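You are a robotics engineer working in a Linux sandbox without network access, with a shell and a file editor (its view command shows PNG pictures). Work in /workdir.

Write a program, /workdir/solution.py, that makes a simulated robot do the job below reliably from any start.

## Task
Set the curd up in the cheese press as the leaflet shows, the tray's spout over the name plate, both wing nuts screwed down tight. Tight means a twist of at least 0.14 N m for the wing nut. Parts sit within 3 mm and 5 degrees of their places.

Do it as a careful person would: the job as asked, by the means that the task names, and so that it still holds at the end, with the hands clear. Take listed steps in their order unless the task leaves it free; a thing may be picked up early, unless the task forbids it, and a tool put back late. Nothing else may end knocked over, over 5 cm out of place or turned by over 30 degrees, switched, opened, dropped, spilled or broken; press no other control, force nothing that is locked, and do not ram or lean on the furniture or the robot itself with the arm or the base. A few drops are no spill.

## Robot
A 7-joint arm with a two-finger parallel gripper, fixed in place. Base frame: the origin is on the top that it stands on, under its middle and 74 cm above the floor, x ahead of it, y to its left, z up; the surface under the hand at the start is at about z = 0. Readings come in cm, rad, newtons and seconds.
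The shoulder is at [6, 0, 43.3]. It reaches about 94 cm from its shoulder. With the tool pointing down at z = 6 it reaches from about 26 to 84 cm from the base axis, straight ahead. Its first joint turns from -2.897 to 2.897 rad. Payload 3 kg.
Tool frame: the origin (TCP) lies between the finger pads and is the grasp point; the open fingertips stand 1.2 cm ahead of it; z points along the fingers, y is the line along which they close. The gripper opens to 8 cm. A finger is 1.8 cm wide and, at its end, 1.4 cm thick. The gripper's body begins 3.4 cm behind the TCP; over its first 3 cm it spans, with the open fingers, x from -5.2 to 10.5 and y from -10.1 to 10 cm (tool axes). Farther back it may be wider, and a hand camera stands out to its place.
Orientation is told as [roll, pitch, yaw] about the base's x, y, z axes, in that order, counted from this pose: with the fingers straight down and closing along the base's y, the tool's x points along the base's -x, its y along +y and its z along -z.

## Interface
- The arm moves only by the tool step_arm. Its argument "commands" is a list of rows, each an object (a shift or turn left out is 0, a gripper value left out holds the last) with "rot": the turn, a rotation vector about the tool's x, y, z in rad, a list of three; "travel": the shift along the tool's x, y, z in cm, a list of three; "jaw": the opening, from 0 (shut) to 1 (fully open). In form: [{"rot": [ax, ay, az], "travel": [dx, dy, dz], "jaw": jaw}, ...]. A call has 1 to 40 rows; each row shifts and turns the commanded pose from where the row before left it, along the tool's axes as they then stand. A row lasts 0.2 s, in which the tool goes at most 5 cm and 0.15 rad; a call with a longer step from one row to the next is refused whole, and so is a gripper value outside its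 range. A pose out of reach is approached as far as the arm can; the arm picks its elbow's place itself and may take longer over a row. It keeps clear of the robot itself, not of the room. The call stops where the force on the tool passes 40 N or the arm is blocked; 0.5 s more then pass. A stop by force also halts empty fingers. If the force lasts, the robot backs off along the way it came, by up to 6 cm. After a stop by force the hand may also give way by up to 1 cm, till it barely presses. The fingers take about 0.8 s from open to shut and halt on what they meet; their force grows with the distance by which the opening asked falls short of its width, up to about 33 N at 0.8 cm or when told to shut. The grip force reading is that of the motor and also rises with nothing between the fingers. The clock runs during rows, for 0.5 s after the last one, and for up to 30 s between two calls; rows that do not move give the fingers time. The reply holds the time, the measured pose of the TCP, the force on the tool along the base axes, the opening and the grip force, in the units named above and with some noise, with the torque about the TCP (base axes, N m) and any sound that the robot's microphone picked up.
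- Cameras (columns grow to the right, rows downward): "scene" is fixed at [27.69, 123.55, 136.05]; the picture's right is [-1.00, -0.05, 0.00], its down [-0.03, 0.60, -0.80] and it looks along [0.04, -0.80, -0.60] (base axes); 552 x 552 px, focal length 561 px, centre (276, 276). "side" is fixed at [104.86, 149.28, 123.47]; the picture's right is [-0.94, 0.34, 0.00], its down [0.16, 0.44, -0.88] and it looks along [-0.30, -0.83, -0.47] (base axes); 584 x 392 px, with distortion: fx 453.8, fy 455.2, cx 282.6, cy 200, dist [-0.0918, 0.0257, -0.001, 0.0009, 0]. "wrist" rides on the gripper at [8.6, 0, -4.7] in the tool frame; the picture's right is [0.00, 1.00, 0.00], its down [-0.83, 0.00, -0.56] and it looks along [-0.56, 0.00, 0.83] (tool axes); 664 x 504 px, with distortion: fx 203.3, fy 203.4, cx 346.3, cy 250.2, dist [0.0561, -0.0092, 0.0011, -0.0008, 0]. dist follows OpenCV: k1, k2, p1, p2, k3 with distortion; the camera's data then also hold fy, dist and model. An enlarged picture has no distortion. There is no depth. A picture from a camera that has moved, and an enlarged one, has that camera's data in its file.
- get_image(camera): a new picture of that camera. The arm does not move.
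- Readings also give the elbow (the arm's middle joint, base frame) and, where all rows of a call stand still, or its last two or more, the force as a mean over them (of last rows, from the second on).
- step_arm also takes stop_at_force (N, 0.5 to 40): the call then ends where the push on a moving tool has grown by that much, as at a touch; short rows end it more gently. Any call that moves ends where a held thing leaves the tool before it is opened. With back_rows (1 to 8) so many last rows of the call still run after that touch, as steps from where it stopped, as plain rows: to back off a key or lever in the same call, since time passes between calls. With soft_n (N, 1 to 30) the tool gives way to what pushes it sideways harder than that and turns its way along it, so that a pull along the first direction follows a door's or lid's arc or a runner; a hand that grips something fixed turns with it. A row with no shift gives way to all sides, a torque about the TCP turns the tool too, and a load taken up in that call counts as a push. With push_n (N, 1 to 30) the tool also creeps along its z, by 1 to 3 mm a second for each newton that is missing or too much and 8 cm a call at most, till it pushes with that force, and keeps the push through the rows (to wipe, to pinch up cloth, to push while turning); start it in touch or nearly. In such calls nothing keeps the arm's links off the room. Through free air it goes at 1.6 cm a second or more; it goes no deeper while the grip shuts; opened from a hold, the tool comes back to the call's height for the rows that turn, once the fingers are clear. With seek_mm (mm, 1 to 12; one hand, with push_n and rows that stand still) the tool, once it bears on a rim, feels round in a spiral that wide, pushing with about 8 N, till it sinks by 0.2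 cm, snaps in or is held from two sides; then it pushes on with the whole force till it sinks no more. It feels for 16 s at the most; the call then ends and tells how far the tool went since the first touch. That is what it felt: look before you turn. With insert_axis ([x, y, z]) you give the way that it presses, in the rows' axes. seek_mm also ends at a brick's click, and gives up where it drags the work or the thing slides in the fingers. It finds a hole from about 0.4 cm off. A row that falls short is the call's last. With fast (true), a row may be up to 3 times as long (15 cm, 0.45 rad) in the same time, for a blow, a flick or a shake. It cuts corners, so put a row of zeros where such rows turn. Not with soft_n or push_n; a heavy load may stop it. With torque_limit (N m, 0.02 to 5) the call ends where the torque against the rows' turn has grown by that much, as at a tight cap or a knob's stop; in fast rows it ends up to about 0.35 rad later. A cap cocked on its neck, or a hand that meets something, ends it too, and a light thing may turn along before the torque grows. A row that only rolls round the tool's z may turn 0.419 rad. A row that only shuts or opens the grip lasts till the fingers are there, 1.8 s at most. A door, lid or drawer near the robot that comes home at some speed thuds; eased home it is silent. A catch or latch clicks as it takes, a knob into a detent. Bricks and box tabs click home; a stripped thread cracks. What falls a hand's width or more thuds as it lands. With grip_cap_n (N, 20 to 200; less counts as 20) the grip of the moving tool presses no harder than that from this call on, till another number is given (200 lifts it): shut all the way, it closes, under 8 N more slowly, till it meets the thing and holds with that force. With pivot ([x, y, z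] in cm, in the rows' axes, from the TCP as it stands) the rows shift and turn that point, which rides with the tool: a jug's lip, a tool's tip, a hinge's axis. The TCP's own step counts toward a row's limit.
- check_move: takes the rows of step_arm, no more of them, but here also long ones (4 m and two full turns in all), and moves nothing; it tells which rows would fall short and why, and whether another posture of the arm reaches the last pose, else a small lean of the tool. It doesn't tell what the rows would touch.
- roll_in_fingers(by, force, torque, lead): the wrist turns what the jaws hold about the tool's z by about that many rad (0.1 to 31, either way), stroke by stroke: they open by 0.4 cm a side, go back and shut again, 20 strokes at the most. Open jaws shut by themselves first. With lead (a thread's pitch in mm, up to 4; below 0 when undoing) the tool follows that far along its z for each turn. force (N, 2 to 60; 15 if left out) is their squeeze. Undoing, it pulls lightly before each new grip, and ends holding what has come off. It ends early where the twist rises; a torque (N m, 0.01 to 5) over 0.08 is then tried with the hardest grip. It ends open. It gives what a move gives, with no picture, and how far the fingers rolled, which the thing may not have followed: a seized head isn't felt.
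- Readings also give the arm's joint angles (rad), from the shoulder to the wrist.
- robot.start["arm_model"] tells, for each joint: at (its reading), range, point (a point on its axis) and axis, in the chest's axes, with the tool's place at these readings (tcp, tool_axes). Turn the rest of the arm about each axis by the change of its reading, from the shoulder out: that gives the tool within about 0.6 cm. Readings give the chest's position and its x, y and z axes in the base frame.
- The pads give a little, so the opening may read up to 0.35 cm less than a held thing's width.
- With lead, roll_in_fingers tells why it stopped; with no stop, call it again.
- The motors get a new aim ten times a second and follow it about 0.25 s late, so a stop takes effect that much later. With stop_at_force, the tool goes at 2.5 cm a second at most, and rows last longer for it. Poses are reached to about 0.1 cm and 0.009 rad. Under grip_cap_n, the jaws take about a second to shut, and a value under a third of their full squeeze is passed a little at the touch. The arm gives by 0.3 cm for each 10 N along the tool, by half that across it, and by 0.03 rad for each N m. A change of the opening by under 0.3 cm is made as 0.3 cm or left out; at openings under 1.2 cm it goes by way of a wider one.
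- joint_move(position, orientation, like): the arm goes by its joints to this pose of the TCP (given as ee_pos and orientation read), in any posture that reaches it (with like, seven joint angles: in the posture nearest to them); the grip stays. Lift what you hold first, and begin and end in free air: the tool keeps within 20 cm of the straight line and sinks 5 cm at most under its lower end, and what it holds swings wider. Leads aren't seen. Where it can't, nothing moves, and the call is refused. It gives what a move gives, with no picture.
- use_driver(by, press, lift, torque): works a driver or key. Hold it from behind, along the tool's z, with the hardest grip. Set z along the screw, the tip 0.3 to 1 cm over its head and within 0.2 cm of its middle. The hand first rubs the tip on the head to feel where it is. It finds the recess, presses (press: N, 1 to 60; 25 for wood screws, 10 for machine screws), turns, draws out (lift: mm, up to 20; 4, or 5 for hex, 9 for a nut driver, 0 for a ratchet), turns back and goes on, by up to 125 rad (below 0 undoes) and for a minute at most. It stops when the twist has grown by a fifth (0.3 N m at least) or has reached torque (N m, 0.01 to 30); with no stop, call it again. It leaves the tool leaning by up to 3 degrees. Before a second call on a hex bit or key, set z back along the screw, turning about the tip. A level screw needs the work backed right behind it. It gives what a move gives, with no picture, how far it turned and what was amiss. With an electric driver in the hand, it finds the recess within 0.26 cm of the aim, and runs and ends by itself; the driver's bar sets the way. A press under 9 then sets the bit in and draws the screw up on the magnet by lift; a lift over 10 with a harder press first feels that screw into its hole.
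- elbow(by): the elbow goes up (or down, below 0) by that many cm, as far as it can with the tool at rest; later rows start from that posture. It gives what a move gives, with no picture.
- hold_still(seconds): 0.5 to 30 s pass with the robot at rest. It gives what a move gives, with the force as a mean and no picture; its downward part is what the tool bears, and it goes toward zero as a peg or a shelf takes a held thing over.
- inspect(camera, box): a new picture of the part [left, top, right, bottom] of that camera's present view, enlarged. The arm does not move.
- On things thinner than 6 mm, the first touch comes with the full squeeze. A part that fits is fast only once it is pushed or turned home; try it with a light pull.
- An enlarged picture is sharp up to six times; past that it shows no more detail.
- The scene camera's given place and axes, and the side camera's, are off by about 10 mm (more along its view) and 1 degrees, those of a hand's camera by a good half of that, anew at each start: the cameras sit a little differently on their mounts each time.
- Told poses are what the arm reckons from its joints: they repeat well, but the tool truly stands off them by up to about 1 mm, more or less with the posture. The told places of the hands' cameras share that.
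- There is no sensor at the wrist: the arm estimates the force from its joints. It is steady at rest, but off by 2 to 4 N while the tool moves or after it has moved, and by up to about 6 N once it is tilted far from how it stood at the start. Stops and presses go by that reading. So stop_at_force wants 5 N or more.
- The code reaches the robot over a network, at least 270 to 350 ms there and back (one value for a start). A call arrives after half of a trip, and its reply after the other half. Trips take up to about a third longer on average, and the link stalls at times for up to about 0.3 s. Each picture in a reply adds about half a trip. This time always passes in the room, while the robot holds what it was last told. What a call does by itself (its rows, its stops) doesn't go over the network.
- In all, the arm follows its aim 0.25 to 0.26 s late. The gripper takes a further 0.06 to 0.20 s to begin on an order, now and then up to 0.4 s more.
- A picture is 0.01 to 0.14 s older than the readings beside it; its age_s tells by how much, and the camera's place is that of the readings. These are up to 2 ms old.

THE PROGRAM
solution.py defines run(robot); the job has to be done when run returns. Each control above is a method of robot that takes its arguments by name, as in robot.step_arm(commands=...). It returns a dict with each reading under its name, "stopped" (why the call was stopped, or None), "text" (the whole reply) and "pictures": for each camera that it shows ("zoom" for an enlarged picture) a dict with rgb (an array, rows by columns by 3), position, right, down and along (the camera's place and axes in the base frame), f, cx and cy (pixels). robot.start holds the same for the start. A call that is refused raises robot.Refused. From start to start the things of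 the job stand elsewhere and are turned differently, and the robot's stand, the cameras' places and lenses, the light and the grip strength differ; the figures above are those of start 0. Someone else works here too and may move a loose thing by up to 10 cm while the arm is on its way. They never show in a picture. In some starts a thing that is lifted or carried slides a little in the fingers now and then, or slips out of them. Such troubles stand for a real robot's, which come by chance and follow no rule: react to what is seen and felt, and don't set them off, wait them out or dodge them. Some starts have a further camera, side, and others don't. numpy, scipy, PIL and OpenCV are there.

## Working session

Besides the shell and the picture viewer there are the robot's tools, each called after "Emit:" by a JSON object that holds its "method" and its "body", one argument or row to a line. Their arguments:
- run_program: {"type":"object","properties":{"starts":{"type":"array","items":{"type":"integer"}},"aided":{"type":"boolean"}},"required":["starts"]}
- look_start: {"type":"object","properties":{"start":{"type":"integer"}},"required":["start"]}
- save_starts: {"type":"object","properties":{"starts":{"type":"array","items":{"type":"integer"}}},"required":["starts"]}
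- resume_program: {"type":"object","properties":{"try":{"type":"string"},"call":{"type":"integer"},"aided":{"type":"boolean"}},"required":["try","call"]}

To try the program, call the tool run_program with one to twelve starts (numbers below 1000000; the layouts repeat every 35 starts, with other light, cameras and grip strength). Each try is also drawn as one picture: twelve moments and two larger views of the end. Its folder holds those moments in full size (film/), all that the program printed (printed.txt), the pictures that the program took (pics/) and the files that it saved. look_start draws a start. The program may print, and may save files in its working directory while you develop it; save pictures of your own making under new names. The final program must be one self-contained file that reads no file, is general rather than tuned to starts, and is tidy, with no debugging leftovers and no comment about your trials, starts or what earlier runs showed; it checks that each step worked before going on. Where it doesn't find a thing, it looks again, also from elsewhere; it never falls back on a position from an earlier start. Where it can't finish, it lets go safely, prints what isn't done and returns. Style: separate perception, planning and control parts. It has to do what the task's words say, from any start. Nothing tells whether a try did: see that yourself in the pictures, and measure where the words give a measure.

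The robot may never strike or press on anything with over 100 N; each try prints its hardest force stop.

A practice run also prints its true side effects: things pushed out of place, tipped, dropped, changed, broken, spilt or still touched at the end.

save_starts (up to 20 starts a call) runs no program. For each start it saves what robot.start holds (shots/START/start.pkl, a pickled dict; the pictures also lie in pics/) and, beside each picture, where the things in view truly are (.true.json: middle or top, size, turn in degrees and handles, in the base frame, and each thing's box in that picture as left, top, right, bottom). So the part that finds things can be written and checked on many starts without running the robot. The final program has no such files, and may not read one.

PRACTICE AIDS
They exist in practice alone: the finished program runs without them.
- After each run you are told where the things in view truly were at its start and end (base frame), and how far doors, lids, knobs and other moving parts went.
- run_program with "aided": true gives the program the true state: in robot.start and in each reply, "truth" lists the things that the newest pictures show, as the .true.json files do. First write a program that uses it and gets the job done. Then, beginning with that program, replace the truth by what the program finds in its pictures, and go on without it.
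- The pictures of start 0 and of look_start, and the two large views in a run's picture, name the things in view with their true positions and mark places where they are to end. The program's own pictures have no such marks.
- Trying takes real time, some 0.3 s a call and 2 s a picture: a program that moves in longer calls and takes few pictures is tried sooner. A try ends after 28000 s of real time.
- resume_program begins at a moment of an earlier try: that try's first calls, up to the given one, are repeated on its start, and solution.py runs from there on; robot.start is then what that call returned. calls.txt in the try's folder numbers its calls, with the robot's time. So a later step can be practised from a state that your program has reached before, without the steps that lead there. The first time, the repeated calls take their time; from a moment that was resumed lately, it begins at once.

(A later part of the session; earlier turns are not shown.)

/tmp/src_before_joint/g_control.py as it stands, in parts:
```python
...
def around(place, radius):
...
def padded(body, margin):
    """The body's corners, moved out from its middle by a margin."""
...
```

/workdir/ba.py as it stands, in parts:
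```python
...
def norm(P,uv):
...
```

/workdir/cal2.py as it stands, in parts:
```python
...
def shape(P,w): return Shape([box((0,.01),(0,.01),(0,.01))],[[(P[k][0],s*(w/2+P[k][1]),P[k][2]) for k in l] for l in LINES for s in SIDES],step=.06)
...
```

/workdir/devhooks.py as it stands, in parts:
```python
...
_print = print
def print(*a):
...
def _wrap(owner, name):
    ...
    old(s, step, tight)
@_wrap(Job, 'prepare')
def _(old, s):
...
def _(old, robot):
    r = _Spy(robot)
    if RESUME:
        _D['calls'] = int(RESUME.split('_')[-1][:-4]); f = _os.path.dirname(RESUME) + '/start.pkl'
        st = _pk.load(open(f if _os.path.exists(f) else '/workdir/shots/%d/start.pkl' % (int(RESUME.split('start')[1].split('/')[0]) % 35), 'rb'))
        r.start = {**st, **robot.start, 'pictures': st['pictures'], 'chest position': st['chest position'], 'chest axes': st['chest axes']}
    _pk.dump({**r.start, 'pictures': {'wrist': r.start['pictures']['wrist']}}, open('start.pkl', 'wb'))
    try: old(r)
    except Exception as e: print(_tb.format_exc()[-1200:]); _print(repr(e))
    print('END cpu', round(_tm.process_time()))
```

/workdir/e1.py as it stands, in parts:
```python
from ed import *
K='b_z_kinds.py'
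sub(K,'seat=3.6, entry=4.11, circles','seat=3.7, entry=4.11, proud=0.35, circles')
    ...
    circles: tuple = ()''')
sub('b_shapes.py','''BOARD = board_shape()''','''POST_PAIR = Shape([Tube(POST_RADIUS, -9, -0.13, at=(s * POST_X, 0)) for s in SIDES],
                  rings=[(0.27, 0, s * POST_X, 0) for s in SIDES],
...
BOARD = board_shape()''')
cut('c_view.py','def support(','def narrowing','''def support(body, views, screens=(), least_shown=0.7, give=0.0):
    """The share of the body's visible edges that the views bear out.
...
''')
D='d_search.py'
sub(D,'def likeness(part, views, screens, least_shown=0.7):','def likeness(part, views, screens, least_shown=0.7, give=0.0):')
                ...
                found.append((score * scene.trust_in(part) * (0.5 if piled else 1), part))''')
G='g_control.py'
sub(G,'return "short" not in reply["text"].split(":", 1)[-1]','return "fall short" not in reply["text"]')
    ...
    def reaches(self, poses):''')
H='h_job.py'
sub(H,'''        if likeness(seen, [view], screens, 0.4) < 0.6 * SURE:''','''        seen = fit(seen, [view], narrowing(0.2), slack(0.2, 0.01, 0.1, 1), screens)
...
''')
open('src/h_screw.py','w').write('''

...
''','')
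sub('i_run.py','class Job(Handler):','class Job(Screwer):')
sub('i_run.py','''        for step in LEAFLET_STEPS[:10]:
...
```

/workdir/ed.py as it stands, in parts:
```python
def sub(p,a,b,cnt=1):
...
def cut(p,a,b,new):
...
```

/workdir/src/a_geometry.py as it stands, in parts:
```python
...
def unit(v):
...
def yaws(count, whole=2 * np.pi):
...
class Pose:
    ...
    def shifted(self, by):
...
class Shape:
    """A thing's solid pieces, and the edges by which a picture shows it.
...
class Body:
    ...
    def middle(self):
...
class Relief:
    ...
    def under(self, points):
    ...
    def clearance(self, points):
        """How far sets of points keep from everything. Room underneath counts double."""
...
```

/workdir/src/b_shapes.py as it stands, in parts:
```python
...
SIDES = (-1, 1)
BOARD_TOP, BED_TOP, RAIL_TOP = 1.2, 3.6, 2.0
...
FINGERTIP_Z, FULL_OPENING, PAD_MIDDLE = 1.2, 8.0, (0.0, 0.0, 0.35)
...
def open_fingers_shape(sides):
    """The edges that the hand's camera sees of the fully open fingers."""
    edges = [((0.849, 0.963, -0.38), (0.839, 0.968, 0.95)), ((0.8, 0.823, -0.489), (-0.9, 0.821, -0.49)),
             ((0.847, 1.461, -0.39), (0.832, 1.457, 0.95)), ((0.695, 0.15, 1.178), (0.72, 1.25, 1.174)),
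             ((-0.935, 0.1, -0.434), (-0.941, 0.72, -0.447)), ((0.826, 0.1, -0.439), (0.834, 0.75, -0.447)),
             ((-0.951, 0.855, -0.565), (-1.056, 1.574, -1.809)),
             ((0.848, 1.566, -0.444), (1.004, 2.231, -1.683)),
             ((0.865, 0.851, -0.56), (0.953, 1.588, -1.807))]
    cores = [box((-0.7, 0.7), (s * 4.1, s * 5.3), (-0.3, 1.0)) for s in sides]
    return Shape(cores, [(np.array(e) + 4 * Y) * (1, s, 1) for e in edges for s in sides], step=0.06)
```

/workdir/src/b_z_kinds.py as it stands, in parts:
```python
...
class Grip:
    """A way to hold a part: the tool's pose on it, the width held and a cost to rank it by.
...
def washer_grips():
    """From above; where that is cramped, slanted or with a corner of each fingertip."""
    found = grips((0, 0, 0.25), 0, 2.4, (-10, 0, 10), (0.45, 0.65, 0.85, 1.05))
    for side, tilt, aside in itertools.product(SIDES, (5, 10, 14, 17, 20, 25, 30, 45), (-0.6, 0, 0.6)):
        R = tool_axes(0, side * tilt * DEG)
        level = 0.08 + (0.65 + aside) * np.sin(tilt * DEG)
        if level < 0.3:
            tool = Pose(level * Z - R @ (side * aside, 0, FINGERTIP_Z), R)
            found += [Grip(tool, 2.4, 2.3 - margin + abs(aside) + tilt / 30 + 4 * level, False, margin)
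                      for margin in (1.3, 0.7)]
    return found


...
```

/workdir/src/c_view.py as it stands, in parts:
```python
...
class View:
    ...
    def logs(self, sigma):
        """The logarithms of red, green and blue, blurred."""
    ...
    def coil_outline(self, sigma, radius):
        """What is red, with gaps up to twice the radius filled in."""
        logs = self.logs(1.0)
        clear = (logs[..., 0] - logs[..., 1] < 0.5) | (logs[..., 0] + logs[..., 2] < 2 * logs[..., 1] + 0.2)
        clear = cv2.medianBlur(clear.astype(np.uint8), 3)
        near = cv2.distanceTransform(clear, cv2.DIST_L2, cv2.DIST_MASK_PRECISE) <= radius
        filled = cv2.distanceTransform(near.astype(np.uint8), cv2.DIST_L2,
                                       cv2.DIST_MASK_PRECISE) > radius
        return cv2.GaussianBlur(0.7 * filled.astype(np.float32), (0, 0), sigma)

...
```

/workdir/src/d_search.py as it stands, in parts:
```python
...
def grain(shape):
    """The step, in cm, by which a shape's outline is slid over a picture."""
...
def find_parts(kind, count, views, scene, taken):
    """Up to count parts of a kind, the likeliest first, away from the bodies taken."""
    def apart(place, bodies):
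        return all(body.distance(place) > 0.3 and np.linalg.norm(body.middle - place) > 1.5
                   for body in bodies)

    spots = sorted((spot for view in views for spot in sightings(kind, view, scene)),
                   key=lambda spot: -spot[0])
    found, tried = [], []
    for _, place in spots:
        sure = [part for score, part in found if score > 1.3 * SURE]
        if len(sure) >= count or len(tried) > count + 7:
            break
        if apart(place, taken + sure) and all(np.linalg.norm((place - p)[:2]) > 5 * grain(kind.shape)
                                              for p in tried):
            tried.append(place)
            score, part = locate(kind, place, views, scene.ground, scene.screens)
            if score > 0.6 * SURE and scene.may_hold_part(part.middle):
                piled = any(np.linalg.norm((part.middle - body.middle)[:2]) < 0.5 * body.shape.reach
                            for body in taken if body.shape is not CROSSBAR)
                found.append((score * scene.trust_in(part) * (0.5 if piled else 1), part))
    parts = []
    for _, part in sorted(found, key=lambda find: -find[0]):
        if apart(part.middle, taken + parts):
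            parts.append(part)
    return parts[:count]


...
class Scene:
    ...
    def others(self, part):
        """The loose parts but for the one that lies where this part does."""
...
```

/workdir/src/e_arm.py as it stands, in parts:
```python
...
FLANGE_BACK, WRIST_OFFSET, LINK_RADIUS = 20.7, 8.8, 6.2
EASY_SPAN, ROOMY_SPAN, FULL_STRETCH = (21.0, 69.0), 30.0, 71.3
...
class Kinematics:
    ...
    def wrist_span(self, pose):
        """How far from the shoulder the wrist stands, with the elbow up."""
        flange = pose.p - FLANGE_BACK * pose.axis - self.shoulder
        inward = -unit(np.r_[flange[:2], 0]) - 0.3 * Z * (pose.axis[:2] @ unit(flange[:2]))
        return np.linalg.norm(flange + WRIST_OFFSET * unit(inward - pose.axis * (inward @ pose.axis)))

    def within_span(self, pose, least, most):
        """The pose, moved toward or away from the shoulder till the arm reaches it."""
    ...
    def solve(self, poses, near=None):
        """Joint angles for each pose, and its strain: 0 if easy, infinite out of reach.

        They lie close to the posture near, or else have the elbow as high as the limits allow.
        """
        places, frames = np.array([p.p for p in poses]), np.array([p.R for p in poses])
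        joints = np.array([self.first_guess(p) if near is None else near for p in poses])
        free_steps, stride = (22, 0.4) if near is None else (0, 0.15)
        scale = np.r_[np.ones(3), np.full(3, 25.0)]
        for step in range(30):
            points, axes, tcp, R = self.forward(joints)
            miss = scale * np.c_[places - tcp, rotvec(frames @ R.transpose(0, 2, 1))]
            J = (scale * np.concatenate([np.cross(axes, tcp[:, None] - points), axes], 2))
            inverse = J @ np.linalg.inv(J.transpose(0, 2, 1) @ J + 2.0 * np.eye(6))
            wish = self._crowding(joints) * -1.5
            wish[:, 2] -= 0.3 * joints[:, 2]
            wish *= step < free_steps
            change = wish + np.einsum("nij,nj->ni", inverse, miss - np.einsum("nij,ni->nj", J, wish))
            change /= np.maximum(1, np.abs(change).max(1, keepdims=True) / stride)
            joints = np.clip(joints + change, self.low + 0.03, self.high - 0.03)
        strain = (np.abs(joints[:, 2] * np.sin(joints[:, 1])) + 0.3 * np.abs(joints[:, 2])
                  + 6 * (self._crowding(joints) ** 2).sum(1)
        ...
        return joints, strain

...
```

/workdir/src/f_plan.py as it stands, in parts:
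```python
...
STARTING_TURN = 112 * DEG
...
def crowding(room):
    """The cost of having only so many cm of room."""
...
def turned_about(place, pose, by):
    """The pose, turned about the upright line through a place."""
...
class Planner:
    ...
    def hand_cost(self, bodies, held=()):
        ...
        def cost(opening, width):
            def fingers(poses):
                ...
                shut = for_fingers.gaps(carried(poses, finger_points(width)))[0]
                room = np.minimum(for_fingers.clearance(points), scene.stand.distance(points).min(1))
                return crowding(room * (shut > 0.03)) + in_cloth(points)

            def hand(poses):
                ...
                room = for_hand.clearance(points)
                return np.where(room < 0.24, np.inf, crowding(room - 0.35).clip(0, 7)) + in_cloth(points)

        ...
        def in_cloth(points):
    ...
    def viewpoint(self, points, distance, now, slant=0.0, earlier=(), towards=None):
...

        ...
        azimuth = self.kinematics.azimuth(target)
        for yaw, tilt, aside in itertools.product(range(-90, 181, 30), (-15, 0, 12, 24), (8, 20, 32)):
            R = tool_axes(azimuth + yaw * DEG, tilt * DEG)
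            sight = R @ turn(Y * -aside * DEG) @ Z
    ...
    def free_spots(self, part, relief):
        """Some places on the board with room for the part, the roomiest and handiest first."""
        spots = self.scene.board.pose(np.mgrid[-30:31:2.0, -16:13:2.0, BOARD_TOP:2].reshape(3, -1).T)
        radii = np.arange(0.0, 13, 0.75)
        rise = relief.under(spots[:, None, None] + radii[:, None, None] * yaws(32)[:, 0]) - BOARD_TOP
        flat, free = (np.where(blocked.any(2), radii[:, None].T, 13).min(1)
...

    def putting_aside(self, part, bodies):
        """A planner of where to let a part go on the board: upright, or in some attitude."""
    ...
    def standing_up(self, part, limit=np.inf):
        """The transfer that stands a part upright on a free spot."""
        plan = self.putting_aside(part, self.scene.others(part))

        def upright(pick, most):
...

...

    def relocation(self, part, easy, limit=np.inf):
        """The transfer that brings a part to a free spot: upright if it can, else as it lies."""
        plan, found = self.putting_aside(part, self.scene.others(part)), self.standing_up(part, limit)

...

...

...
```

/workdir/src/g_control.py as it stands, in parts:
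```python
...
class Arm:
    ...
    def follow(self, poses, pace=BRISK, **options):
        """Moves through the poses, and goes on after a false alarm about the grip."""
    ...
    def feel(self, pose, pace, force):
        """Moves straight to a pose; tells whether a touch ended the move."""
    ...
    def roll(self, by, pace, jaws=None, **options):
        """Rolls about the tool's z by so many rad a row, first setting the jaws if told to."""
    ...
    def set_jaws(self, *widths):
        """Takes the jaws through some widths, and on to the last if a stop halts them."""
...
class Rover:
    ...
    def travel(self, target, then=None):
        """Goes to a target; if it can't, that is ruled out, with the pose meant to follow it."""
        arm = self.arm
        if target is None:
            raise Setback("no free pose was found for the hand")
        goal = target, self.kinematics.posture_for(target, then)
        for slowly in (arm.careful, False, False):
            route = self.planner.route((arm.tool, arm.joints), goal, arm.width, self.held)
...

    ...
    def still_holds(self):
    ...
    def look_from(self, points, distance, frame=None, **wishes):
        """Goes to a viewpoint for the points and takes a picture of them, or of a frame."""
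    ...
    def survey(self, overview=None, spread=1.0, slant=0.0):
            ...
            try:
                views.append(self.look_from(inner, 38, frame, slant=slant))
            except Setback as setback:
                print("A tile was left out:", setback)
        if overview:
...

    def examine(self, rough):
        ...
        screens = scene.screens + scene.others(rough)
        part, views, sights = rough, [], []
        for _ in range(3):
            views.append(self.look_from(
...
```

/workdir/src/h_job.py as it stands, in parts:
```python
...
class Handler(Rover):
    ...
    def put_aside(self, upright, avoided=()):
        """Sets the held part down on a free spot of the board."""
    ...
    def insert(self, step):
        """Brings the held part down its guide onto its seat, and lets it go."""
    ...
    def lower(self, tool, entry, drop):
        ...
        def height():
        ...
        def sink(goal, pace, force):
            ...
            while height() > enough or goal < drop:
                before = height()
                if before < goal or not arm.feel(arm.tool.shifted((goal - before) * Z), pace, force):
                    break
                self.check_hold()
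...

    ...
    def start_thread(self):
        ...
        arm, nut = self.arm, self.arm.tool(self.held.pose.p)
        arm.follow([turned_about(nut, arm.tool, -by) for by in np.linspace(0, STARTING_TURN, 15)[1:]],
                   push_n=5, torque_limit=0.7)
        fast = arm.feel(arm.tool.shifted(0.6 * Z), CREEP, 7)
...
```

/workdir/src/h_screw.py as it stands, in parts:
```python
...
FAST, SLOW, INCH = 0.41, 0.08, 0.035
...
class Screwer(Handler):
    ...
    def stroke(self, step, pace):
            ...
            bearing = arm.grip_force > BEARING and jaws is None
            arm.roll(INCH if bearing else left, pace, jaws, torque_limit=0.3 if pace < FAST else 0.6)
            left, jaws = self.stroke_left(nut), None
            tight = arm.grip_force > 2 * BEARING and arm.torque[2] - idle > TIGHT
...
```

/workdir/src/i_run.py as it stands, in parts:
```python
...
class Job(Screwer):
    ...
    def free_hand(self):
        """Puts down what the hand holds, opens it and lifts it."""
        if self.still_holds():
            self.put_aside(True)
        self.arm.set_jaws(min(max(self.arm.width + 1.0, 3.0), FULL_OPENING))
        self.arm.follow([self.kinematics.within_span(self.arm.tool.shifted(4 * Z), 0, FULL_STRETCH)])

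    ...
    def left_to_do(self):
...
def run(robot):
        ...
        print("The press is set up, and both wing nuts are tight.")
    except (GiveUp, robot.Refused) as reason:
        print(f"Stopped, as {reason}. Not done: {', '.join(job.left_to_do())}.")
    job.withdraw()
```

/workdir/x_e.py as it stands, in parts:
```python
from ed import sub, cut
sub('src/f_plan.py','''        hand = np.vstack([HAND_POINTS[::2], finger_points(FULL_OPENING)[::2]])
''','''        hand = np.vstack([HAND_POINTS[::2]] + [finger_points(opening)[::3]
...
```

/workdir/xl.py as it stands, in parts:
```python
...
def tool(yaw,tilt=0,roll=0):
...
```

```bash
cd /workdir && cat ed.py && cat > /tmp/e.py <<'EOF'
import sys; sys.path.insert(0,'/workdir')
from ed import *
cut('b_shapes.py','    edges = [((0.849','    cores = [box','''    edges = [((0.849, 0.963, -0.38), (0.839, 0.968, 0.95)),
             ((0.8, 0.823, -0.489), (-0.9, 0.821, -0.49)),
             ((0.847, 1.461, -0.39), (0.832, 1.457, 0.95)),
             ((0.695, 0.15, 1.178), (0.72, 1.25, 1.174)),
             ((-0.935, 0.1, -0.434), (-0.941, 0.72, -0.447)),
             ((0.826, 0.1, -0.439), (0.834, 0.75, -0.447)),
             ((-0.951, 0.855, -0.565), (-1.056, 1.574, -1.809)),
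             ((0.848, 1.566, -0.444), (1.004, 2.231, -1.683)),
             ((0.865, 0.851, -0.56), (0.953, 1.588, -1.807))]
''')
sub('b_shapes.py','''    return Shape(cores, [(np.array(e) + 4 * Y) * (1, s, 1) for e in edges for s in sides], step=0.06)''',
'''    lines = [(np.array(edge) + 4 * Y) * (1, s, 1) for edge in edges for s in sides]
    return Shape(cores, lines, step=0.06)''')
sub('b_z_kinds.py','''    for side, tilt, aside in itertools.product(SIDES, (5, 10, 14, 17, 20, 25, 30, 45), (-0.6, 0, 0.6)):''',
'''    tilts = (5, 10, 14, 17, 20, 25, 30, 45)
    for side, tilt, aside in itertools.product(SIDES, tilts, (-0.6, 0, 0.6)):''')
sub('b_z_kinds.py','''            found += [Grip(tool, 2.4, 2.3 - margin + abs(aside) + tilt / 30 + 4 * level, False, margin)
                      for margin in (1.3, 0.7)]''','''            cost = 2.3 + abs(aside) + tilt / 30 + 4 * level
            found += [Grip(tool, 2.4, cost - margin, False, margin) for margin in (1.3, 0.7)]''')
sub('c_view.py','''        logs = self.logs(1.0)
        clear = (logs[..., 0] - logs[..., 1] < 0.5) | (logs[..., 0] + logs[..., 2] < 2 * logs[..., 1] + 0.2)''',
'''        red, green, blue = np.moveaxis(self.logs(1.0), -1, 0)
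        clear = (red - green < 0.5) | (red + blue < 2 * green + 0.2)''')
sub('d_search.py','''        if apart(place, taken + sure) and all(np.linalg.norm((place - p)[:2]) > 5 * grain(kind.shape)
                                              for p in tried):''','''        untried = all(np.linalg.norm((place - p)[:2]) > 5 * grain(kind.shape) for p in tried)
        if untried and apart(place, taken + sure):''')
sub('e_arm.py','''        return np.linalg.norm(flange + WRIST_OFFSET * unit(inward - pose.axis * (inward @ pose.axis)))''',
'''        inward = unit(inward - pose.axis * (inward @ pose.axis))
        return np.linalg.norm(flange + WRIST_OFFSET * inward)''')
sub('e_arm.py','''            change = wish + np.einsum("nij,nj->ni", inverse, miss - np.einsum("nij,ni->nj", J, wish))''',
'''            left = miss - np.einsum("nij,ni->nj", J, wish)
            change = wish + np.einsum("nij,nj->ni", inverse, left)''')
sub('f_plan.py','''                room = np.minimum(for_fingers.clearance(points), scene.stand.distance(points).min(1))''',
'''                room = np.minimum(for_fingers.clearance(points),
                                  scene.stand.distance(points).min(1))''')
sub('f_plan.py','''                return np.where(room < 0.24, np.inf, crowding(room - 0.35).clip(0, 7)) + in_cloth(points)''',
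'''                cramped = np.where(room < 0.24, np.inf, crowding(room - 0.35).clip(0, 7))
                return cramped + in_cloth(points)''')
sub('f_plan.py','''        for yaw, tilt, aside in itertools.product(range(-90, 181, 30), (-15, 0, 12, 24), (8, 20, 32)):''',
'''        for yaw, tilt, aside in itertools.product(range(-90, 181, 30), (-15, 0, 12, 24),
                                                  (8, 20, 32)):''')
sub('f_plan.py','''        spots = self.scene.board.pose(np.mgrid[-30:31:2.0, -16:13:2.0, BOARD_TOP:2].reshape(3, -1).T)
        radii = np.arange(0.0, 13, 0.75)
        rise = relief.under(spots[:, None, None] + radii[:, None, None] * yaws(32)[:, 0]) - BOARD_TOP''',
'''        grid = np.mgrid[-30:31:2.0, -16:13:2.0, BOARD_TOP:2].reshape(3, -1).T
        spots, radii = self.scene.board.pose(grid), np.arange(0.0, 13, 0.75)
        rings = radii[:, None, None] * yaws(32)[:, 0]
        rise = relief.under(spots[:, None, None] + rings) - BOARD_TOP''')
sub('f_plan.py','''        plan, found = self.putting_aside(part, self.scene.others(part)), self.standing_up(part, limit)''',
'''        plan = self.putting_aside(part, self.scene.others(part))
        found = self.standing_up(part, limit)''')
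sub('g_control.py','''            views.append(self.look_from(
                around(part.middle + 0.3 * Z, min(0.5 * kind.shape.reach, 0.6 * kind.shape.middle[2])),
                15 + 1.3 * kind.shape.reach, padded(part, 2.0), slant=0.45, earlier=sights))''',
'''            views.append(self.look_from(around(part.middle + 0.3 * Z, core), distance,
                                        padded(part, 2.0), slant=0.45, earlier=sights))''')
sub('g_control.py','''        part, views, sights = rough, [], []
''','''        core = min(0.5 * kind.shape.reach, 0.6 * kind.shape.middle[2])
        part, views, sights, distance = rough, [], [], 15 + 1.3 * kind.shape.reach
''')
sub('h_job.py','''                before = height()
                if before < goal or not arm.feel(arm.tool.shifted((goal - before) * Z), pace, force):''',
'''                before = height()
                lowered = arm.tool.shifted((goal - before) * Z)
                if before < goal or not arm.feel(lowered, pace, force):''')
sub('h_job.py','''        arm.follow([turned_about(nut, arm.tool, -by) for by in np.linspace(0, STARTING_TURN, 15)[1:]],
                   push_n=5, torque_limit=0.7)''','''        turns = np.linspace(0, STARTING_TURN, 15)[1:]
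        arm.follow([turned_about(nut, arm.tool, -by) for by in turns], push_n=5, torque_limit=0.7)''')
sub('h_screw.py','''            arm.roll(INCH if bearing else left, pace, jaws, torque_limit=0.3 if pace < FAST else 0.6)''',
'''            arm.roll(INCH if bearing else left, pace, jaws,
                     torque_limit=0.3 if pace < FAST else 0.6)''')
sub('i_run.py','''        if self.still_holds():
            self.put_aside(True)
        self.arm.set_jaws(min(max(self.arm.width + 1.0, 3.0), FULL_OPENING))
        self.arm.follow([self.kinematics.within_span(self.arm.tool.shifted(4 * Z), 0, FULL_STRETCH)])''',
'''        arm = self.arm
        if self.still_holds():
            self.put_aside(True)
        arm.set_jaws(min(max(arm.width + 1.0, 3.0), FULL_OPENING))
        arm.follow([self.kinematics.within_span(arm.tool.shifted(4 * Z), 0, FULL_STRETCH)])''')
sub('i_run.py','''    except (GiveUp, robot.Refused) as reason:
        print(f"Stopped, as {reason}. Not done: {', '.join(job.left_to_do())}.")''',
'''    except Exception as reason:
        print(f"Stopped: {reason}. Not done: {', '.join(job.left_to_do())}.")''')
sub('./devhooks.py','''@_wrap(Job, 'prepare')''','''@_wrap(Job, 'run')
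def _(old, s):
    try: old(s)
    except GiveUp: raise
    except Exception as e: print('CRASH', _tb.format_exc()[-1200:]); _print('CRASH', repr(e)); raise
@_wrap(Job, 'prepare')''')
EOF
python3 /tmp/e.py && awk 'length>100 {print FILENAME": "FNR": "$0}' src/*.py; sed -n 150,168p src/b_shapes.py; python3 build.py && time OMP_NUM_THREADS=1 python3 mock.py runs/010_start6/survey_41.pkl 6; grep -v "hand \|seat shift\|lower\|nut \|stroke" /tmp/mock/log.txt | cut -c1-160 | tail -50
```

```text
def sub(p,a,b,cnt=1):
    p='/workdir/src/'+p if '/' not in p else p
    s=open(p).read(); assert a in s,(p,a); open(p,'w').write(s.replace(a,b) if cnt==0 else s.replace(a,b,cnt))
def cut(p,a,b,new):
    p='/workdir/src/'+p if '/' not in p else p
    s=open(p).read(); i=s.index(a); j=s.index(b,i+1) if b else len(s); open(p,'w').write(s[:i]+new+s[j:])
    return Shape(finger_solids(opening) + hand_solids()[:2])


def open_fingers_shape(sides):
    """The edges that the hand's camera sees of the fully open fingers."""
    edges = [((0.849, 0.963, -0.38), (0.839, 0.968, 0.95)),
             ((0.8, 0.823, -0.489), (-0.9, 0.821, -0.49)),
             ((0.847, 1.461, -0.39), (0.832, 1.457, 0.95)),
             ((0.695, 0.15, 1.178), (0.72, 1.25, 1.174)),
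             ((-0.935, 0.1, -0.434), (-0.941, 0.72, -0.447)),
             ((0.826, 0.1, -0.439), (0.834, 0.75, -0.447)),
             ((-0.951, 0.855, -0.565), (-1.056, 1.574, -1.809)),
             ((0.848, 1.566, -0.444), (1.004, 2.231, -1.683)),
             ((0.865, 0.851, -0.56), (0.953, 1.588, -1.807))]
    cores = [box((-0.7, 0.7), (s * 4.1, s * 5.3), (-0.3, 1.0)) for s in sides]
    lines = [(np.array(edge) + 4 * Y) * (1, s, 1) for edge in edges for s in sides]
    return Shape(cores, lines, step=0.06)
3115 lines
[0|0] STEP tray 0  cpu 1
[4|6]  exam tray at [-19.69   6.91   2.28] axis [0. 0. 1.] [0.8, 0.8]
[4|6]   plan seat=True 0.7+0.1 tilt 0>0 lean 0 grip [-2.6  -4.86  2.05] w 0.3 cpu 2
[27|28]   seat check tray: 0.80 off [0. 0. 0.] tilt 0.0 ok
[27|28] STEP curd 0  cpu 4
[34|38]  exam curd at [-33.29  -5.66   3.59] axis [-0.  0.  1.] [0.8, 0.8]
[34|38]   plan seat=True 0.9+0.3 tilt 0>0 lean 0 grip [0.  0.  3.3] w 5.8 cpu 1
[47|44]   close True 5.8 5.1 5 first (5.1, 5) mean 5.0
[63|80]   seat check curd: 0.80 off [0. 0. 0.] tilt 0.0 ok
[63|80] STEP mould 0  cpu 5
[67|87]  exam mould at [-17.03 -12.66   4.5 ] axis [-0.  0.  1.] [0.8, 0.8]
[67|87]   plan seat=True 0.1+0.2 tilt 0>0 lean 0 grip [0.  0.  5.3] w 7.4 cpu 0
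[92|115]   seat check mould: 0.80 off [0. 0. 0.] tilt 0.0 ok
[97|122]   plan seat=True 0.1+1.1 tilt 0>0 lean 0 grip [0.  0.  2.5] w 1.6 cpu 2
[123|147] STEP block 0  cpu 10
[127|156]  exam block at [25.23 10.99  2.58] axis [0. 0. 1.] [0.8, 0.8]
[127|156]   plan seat=True 0.2+0.2 tilt 0>0 lean 0 grip [0.  0.  2.5] w 3.8 cpu 0
[152|181]   seat check block: 0.80 off [0. 0. 0.] tilt 0.0 ok
[152|181] STEP crossbar 0  cpu 11
[156|189]  exam crossbar at [  2.99 -14.68   2.35] axis [-0.01 -0.02  1.  ] [0.8, 0.8]
[156|189]   plan seat=True 0.6+0.2 tilt 10>10 lean 0 grip [0.16 0.   1.69] w 2.4 cpu 1
[184|216]   seat check crossbar: 0.80 off [0. 0. 0.] tilt 0.0 ok
[184|216] STEP spring -1  cpu 13
[188|222]  exam spring at [15.85 13.56  2.58] axis [0. 0. 1.] [0.8, 0.8]
[188|222]   plan seat=True 0.1+0.2 tilt 0>0 lean 0 grip [0.  0.  2.2] w 1.6 cpu 0
[213|246]   seat check spring: 0.80 off [0. 0. 0.] tilt 0.0 ok
[213|246] STEP spring 1  cpu 15
[219|254]  exam spring at [8.03 9.88 2.52] axis [ 0.06 -0.01  1.  ] [0.8, 0.8]
[219|254]   plan seat=True 0.2+0.5 tilt 14>15 lean 0 grip [-0.08  0.    2.19] w 1.6 cpu 1
[245|283]   seat check spring: 0.80 off [0. 0. 0.] tilt 0.0 ok
[245|283] STEP washer -1  cpu 18
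[249|291]  exam washer at [23.94  0.62  2.24] axis [0. 0. 1.] [0.8, 0.8]
[249|291]   plan seat=True 1.2+0.2 tilt 0>0 lean 0 grip [0.  0.  1.3] w 2.4 cpu 0
[273|315]   seat check washer: 0.80 off [0. 0. 0.] tilt 0.0 ok
[273|315] STEP washer 1  cpu 19
[280|325]  exam washer at [17.34  0.76  2.24] axis [0. 0. 1.] [0.8, 0.8]
[280|325]   plan seat=True 0.5+0.2 tilt 0>0 lean 0 grip [0.  0.  0.7] w 2.4 cpu 0
[308|355]   seat check washer: 0.80 off [0. 0. 0.] tilt 0.0 ok
[317|369]   plan seat=False 0.8+0.5 tilt 40>38 lean 12 grip [0.14 0.7  1.52] w 4.2 cpu 3
[341|397]   plan seat=True 0.8+0.2 tilt 0>0 lean 0 grip [0.  0.  1.4] w 1.6 cpu 0
[359|421]      STOP force [34.0, 50.05, 20.03] [0, 0, 0]
[359|421]   thread True 0.6 [0 0 0] [0. 0. 0.]
[449|528]   plan seat=False 2.5+0.3 tilt 45>39 lean 6 grip [-0.02  0.57  1.6 ] w 4.2 cpu 2
[473|559]   plan seat=True 1.2+0.2 tilt 6>0 lean 0 grip [0.   0.   1.55] w 1.6 cpu 0
[492|580]      STOP force [34.14, 33.05, 20.18] [0, 0, 0]
[492|580]   thread True 0.6 [0 0 0] [0. 0. 0.]
[590|702]      STOP torque [34.14, 33.05, 19.51] [0, 0, 0]
[614|742]      STOP torque [34.0, 50.05, 19.5] [0, 0, 0]
[621|747] The press is set up, and both wing nuts are tight.
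[624|748] END cpu 35
real	0m35.218s
user	0m33.492s
sys	0m1.440s
```

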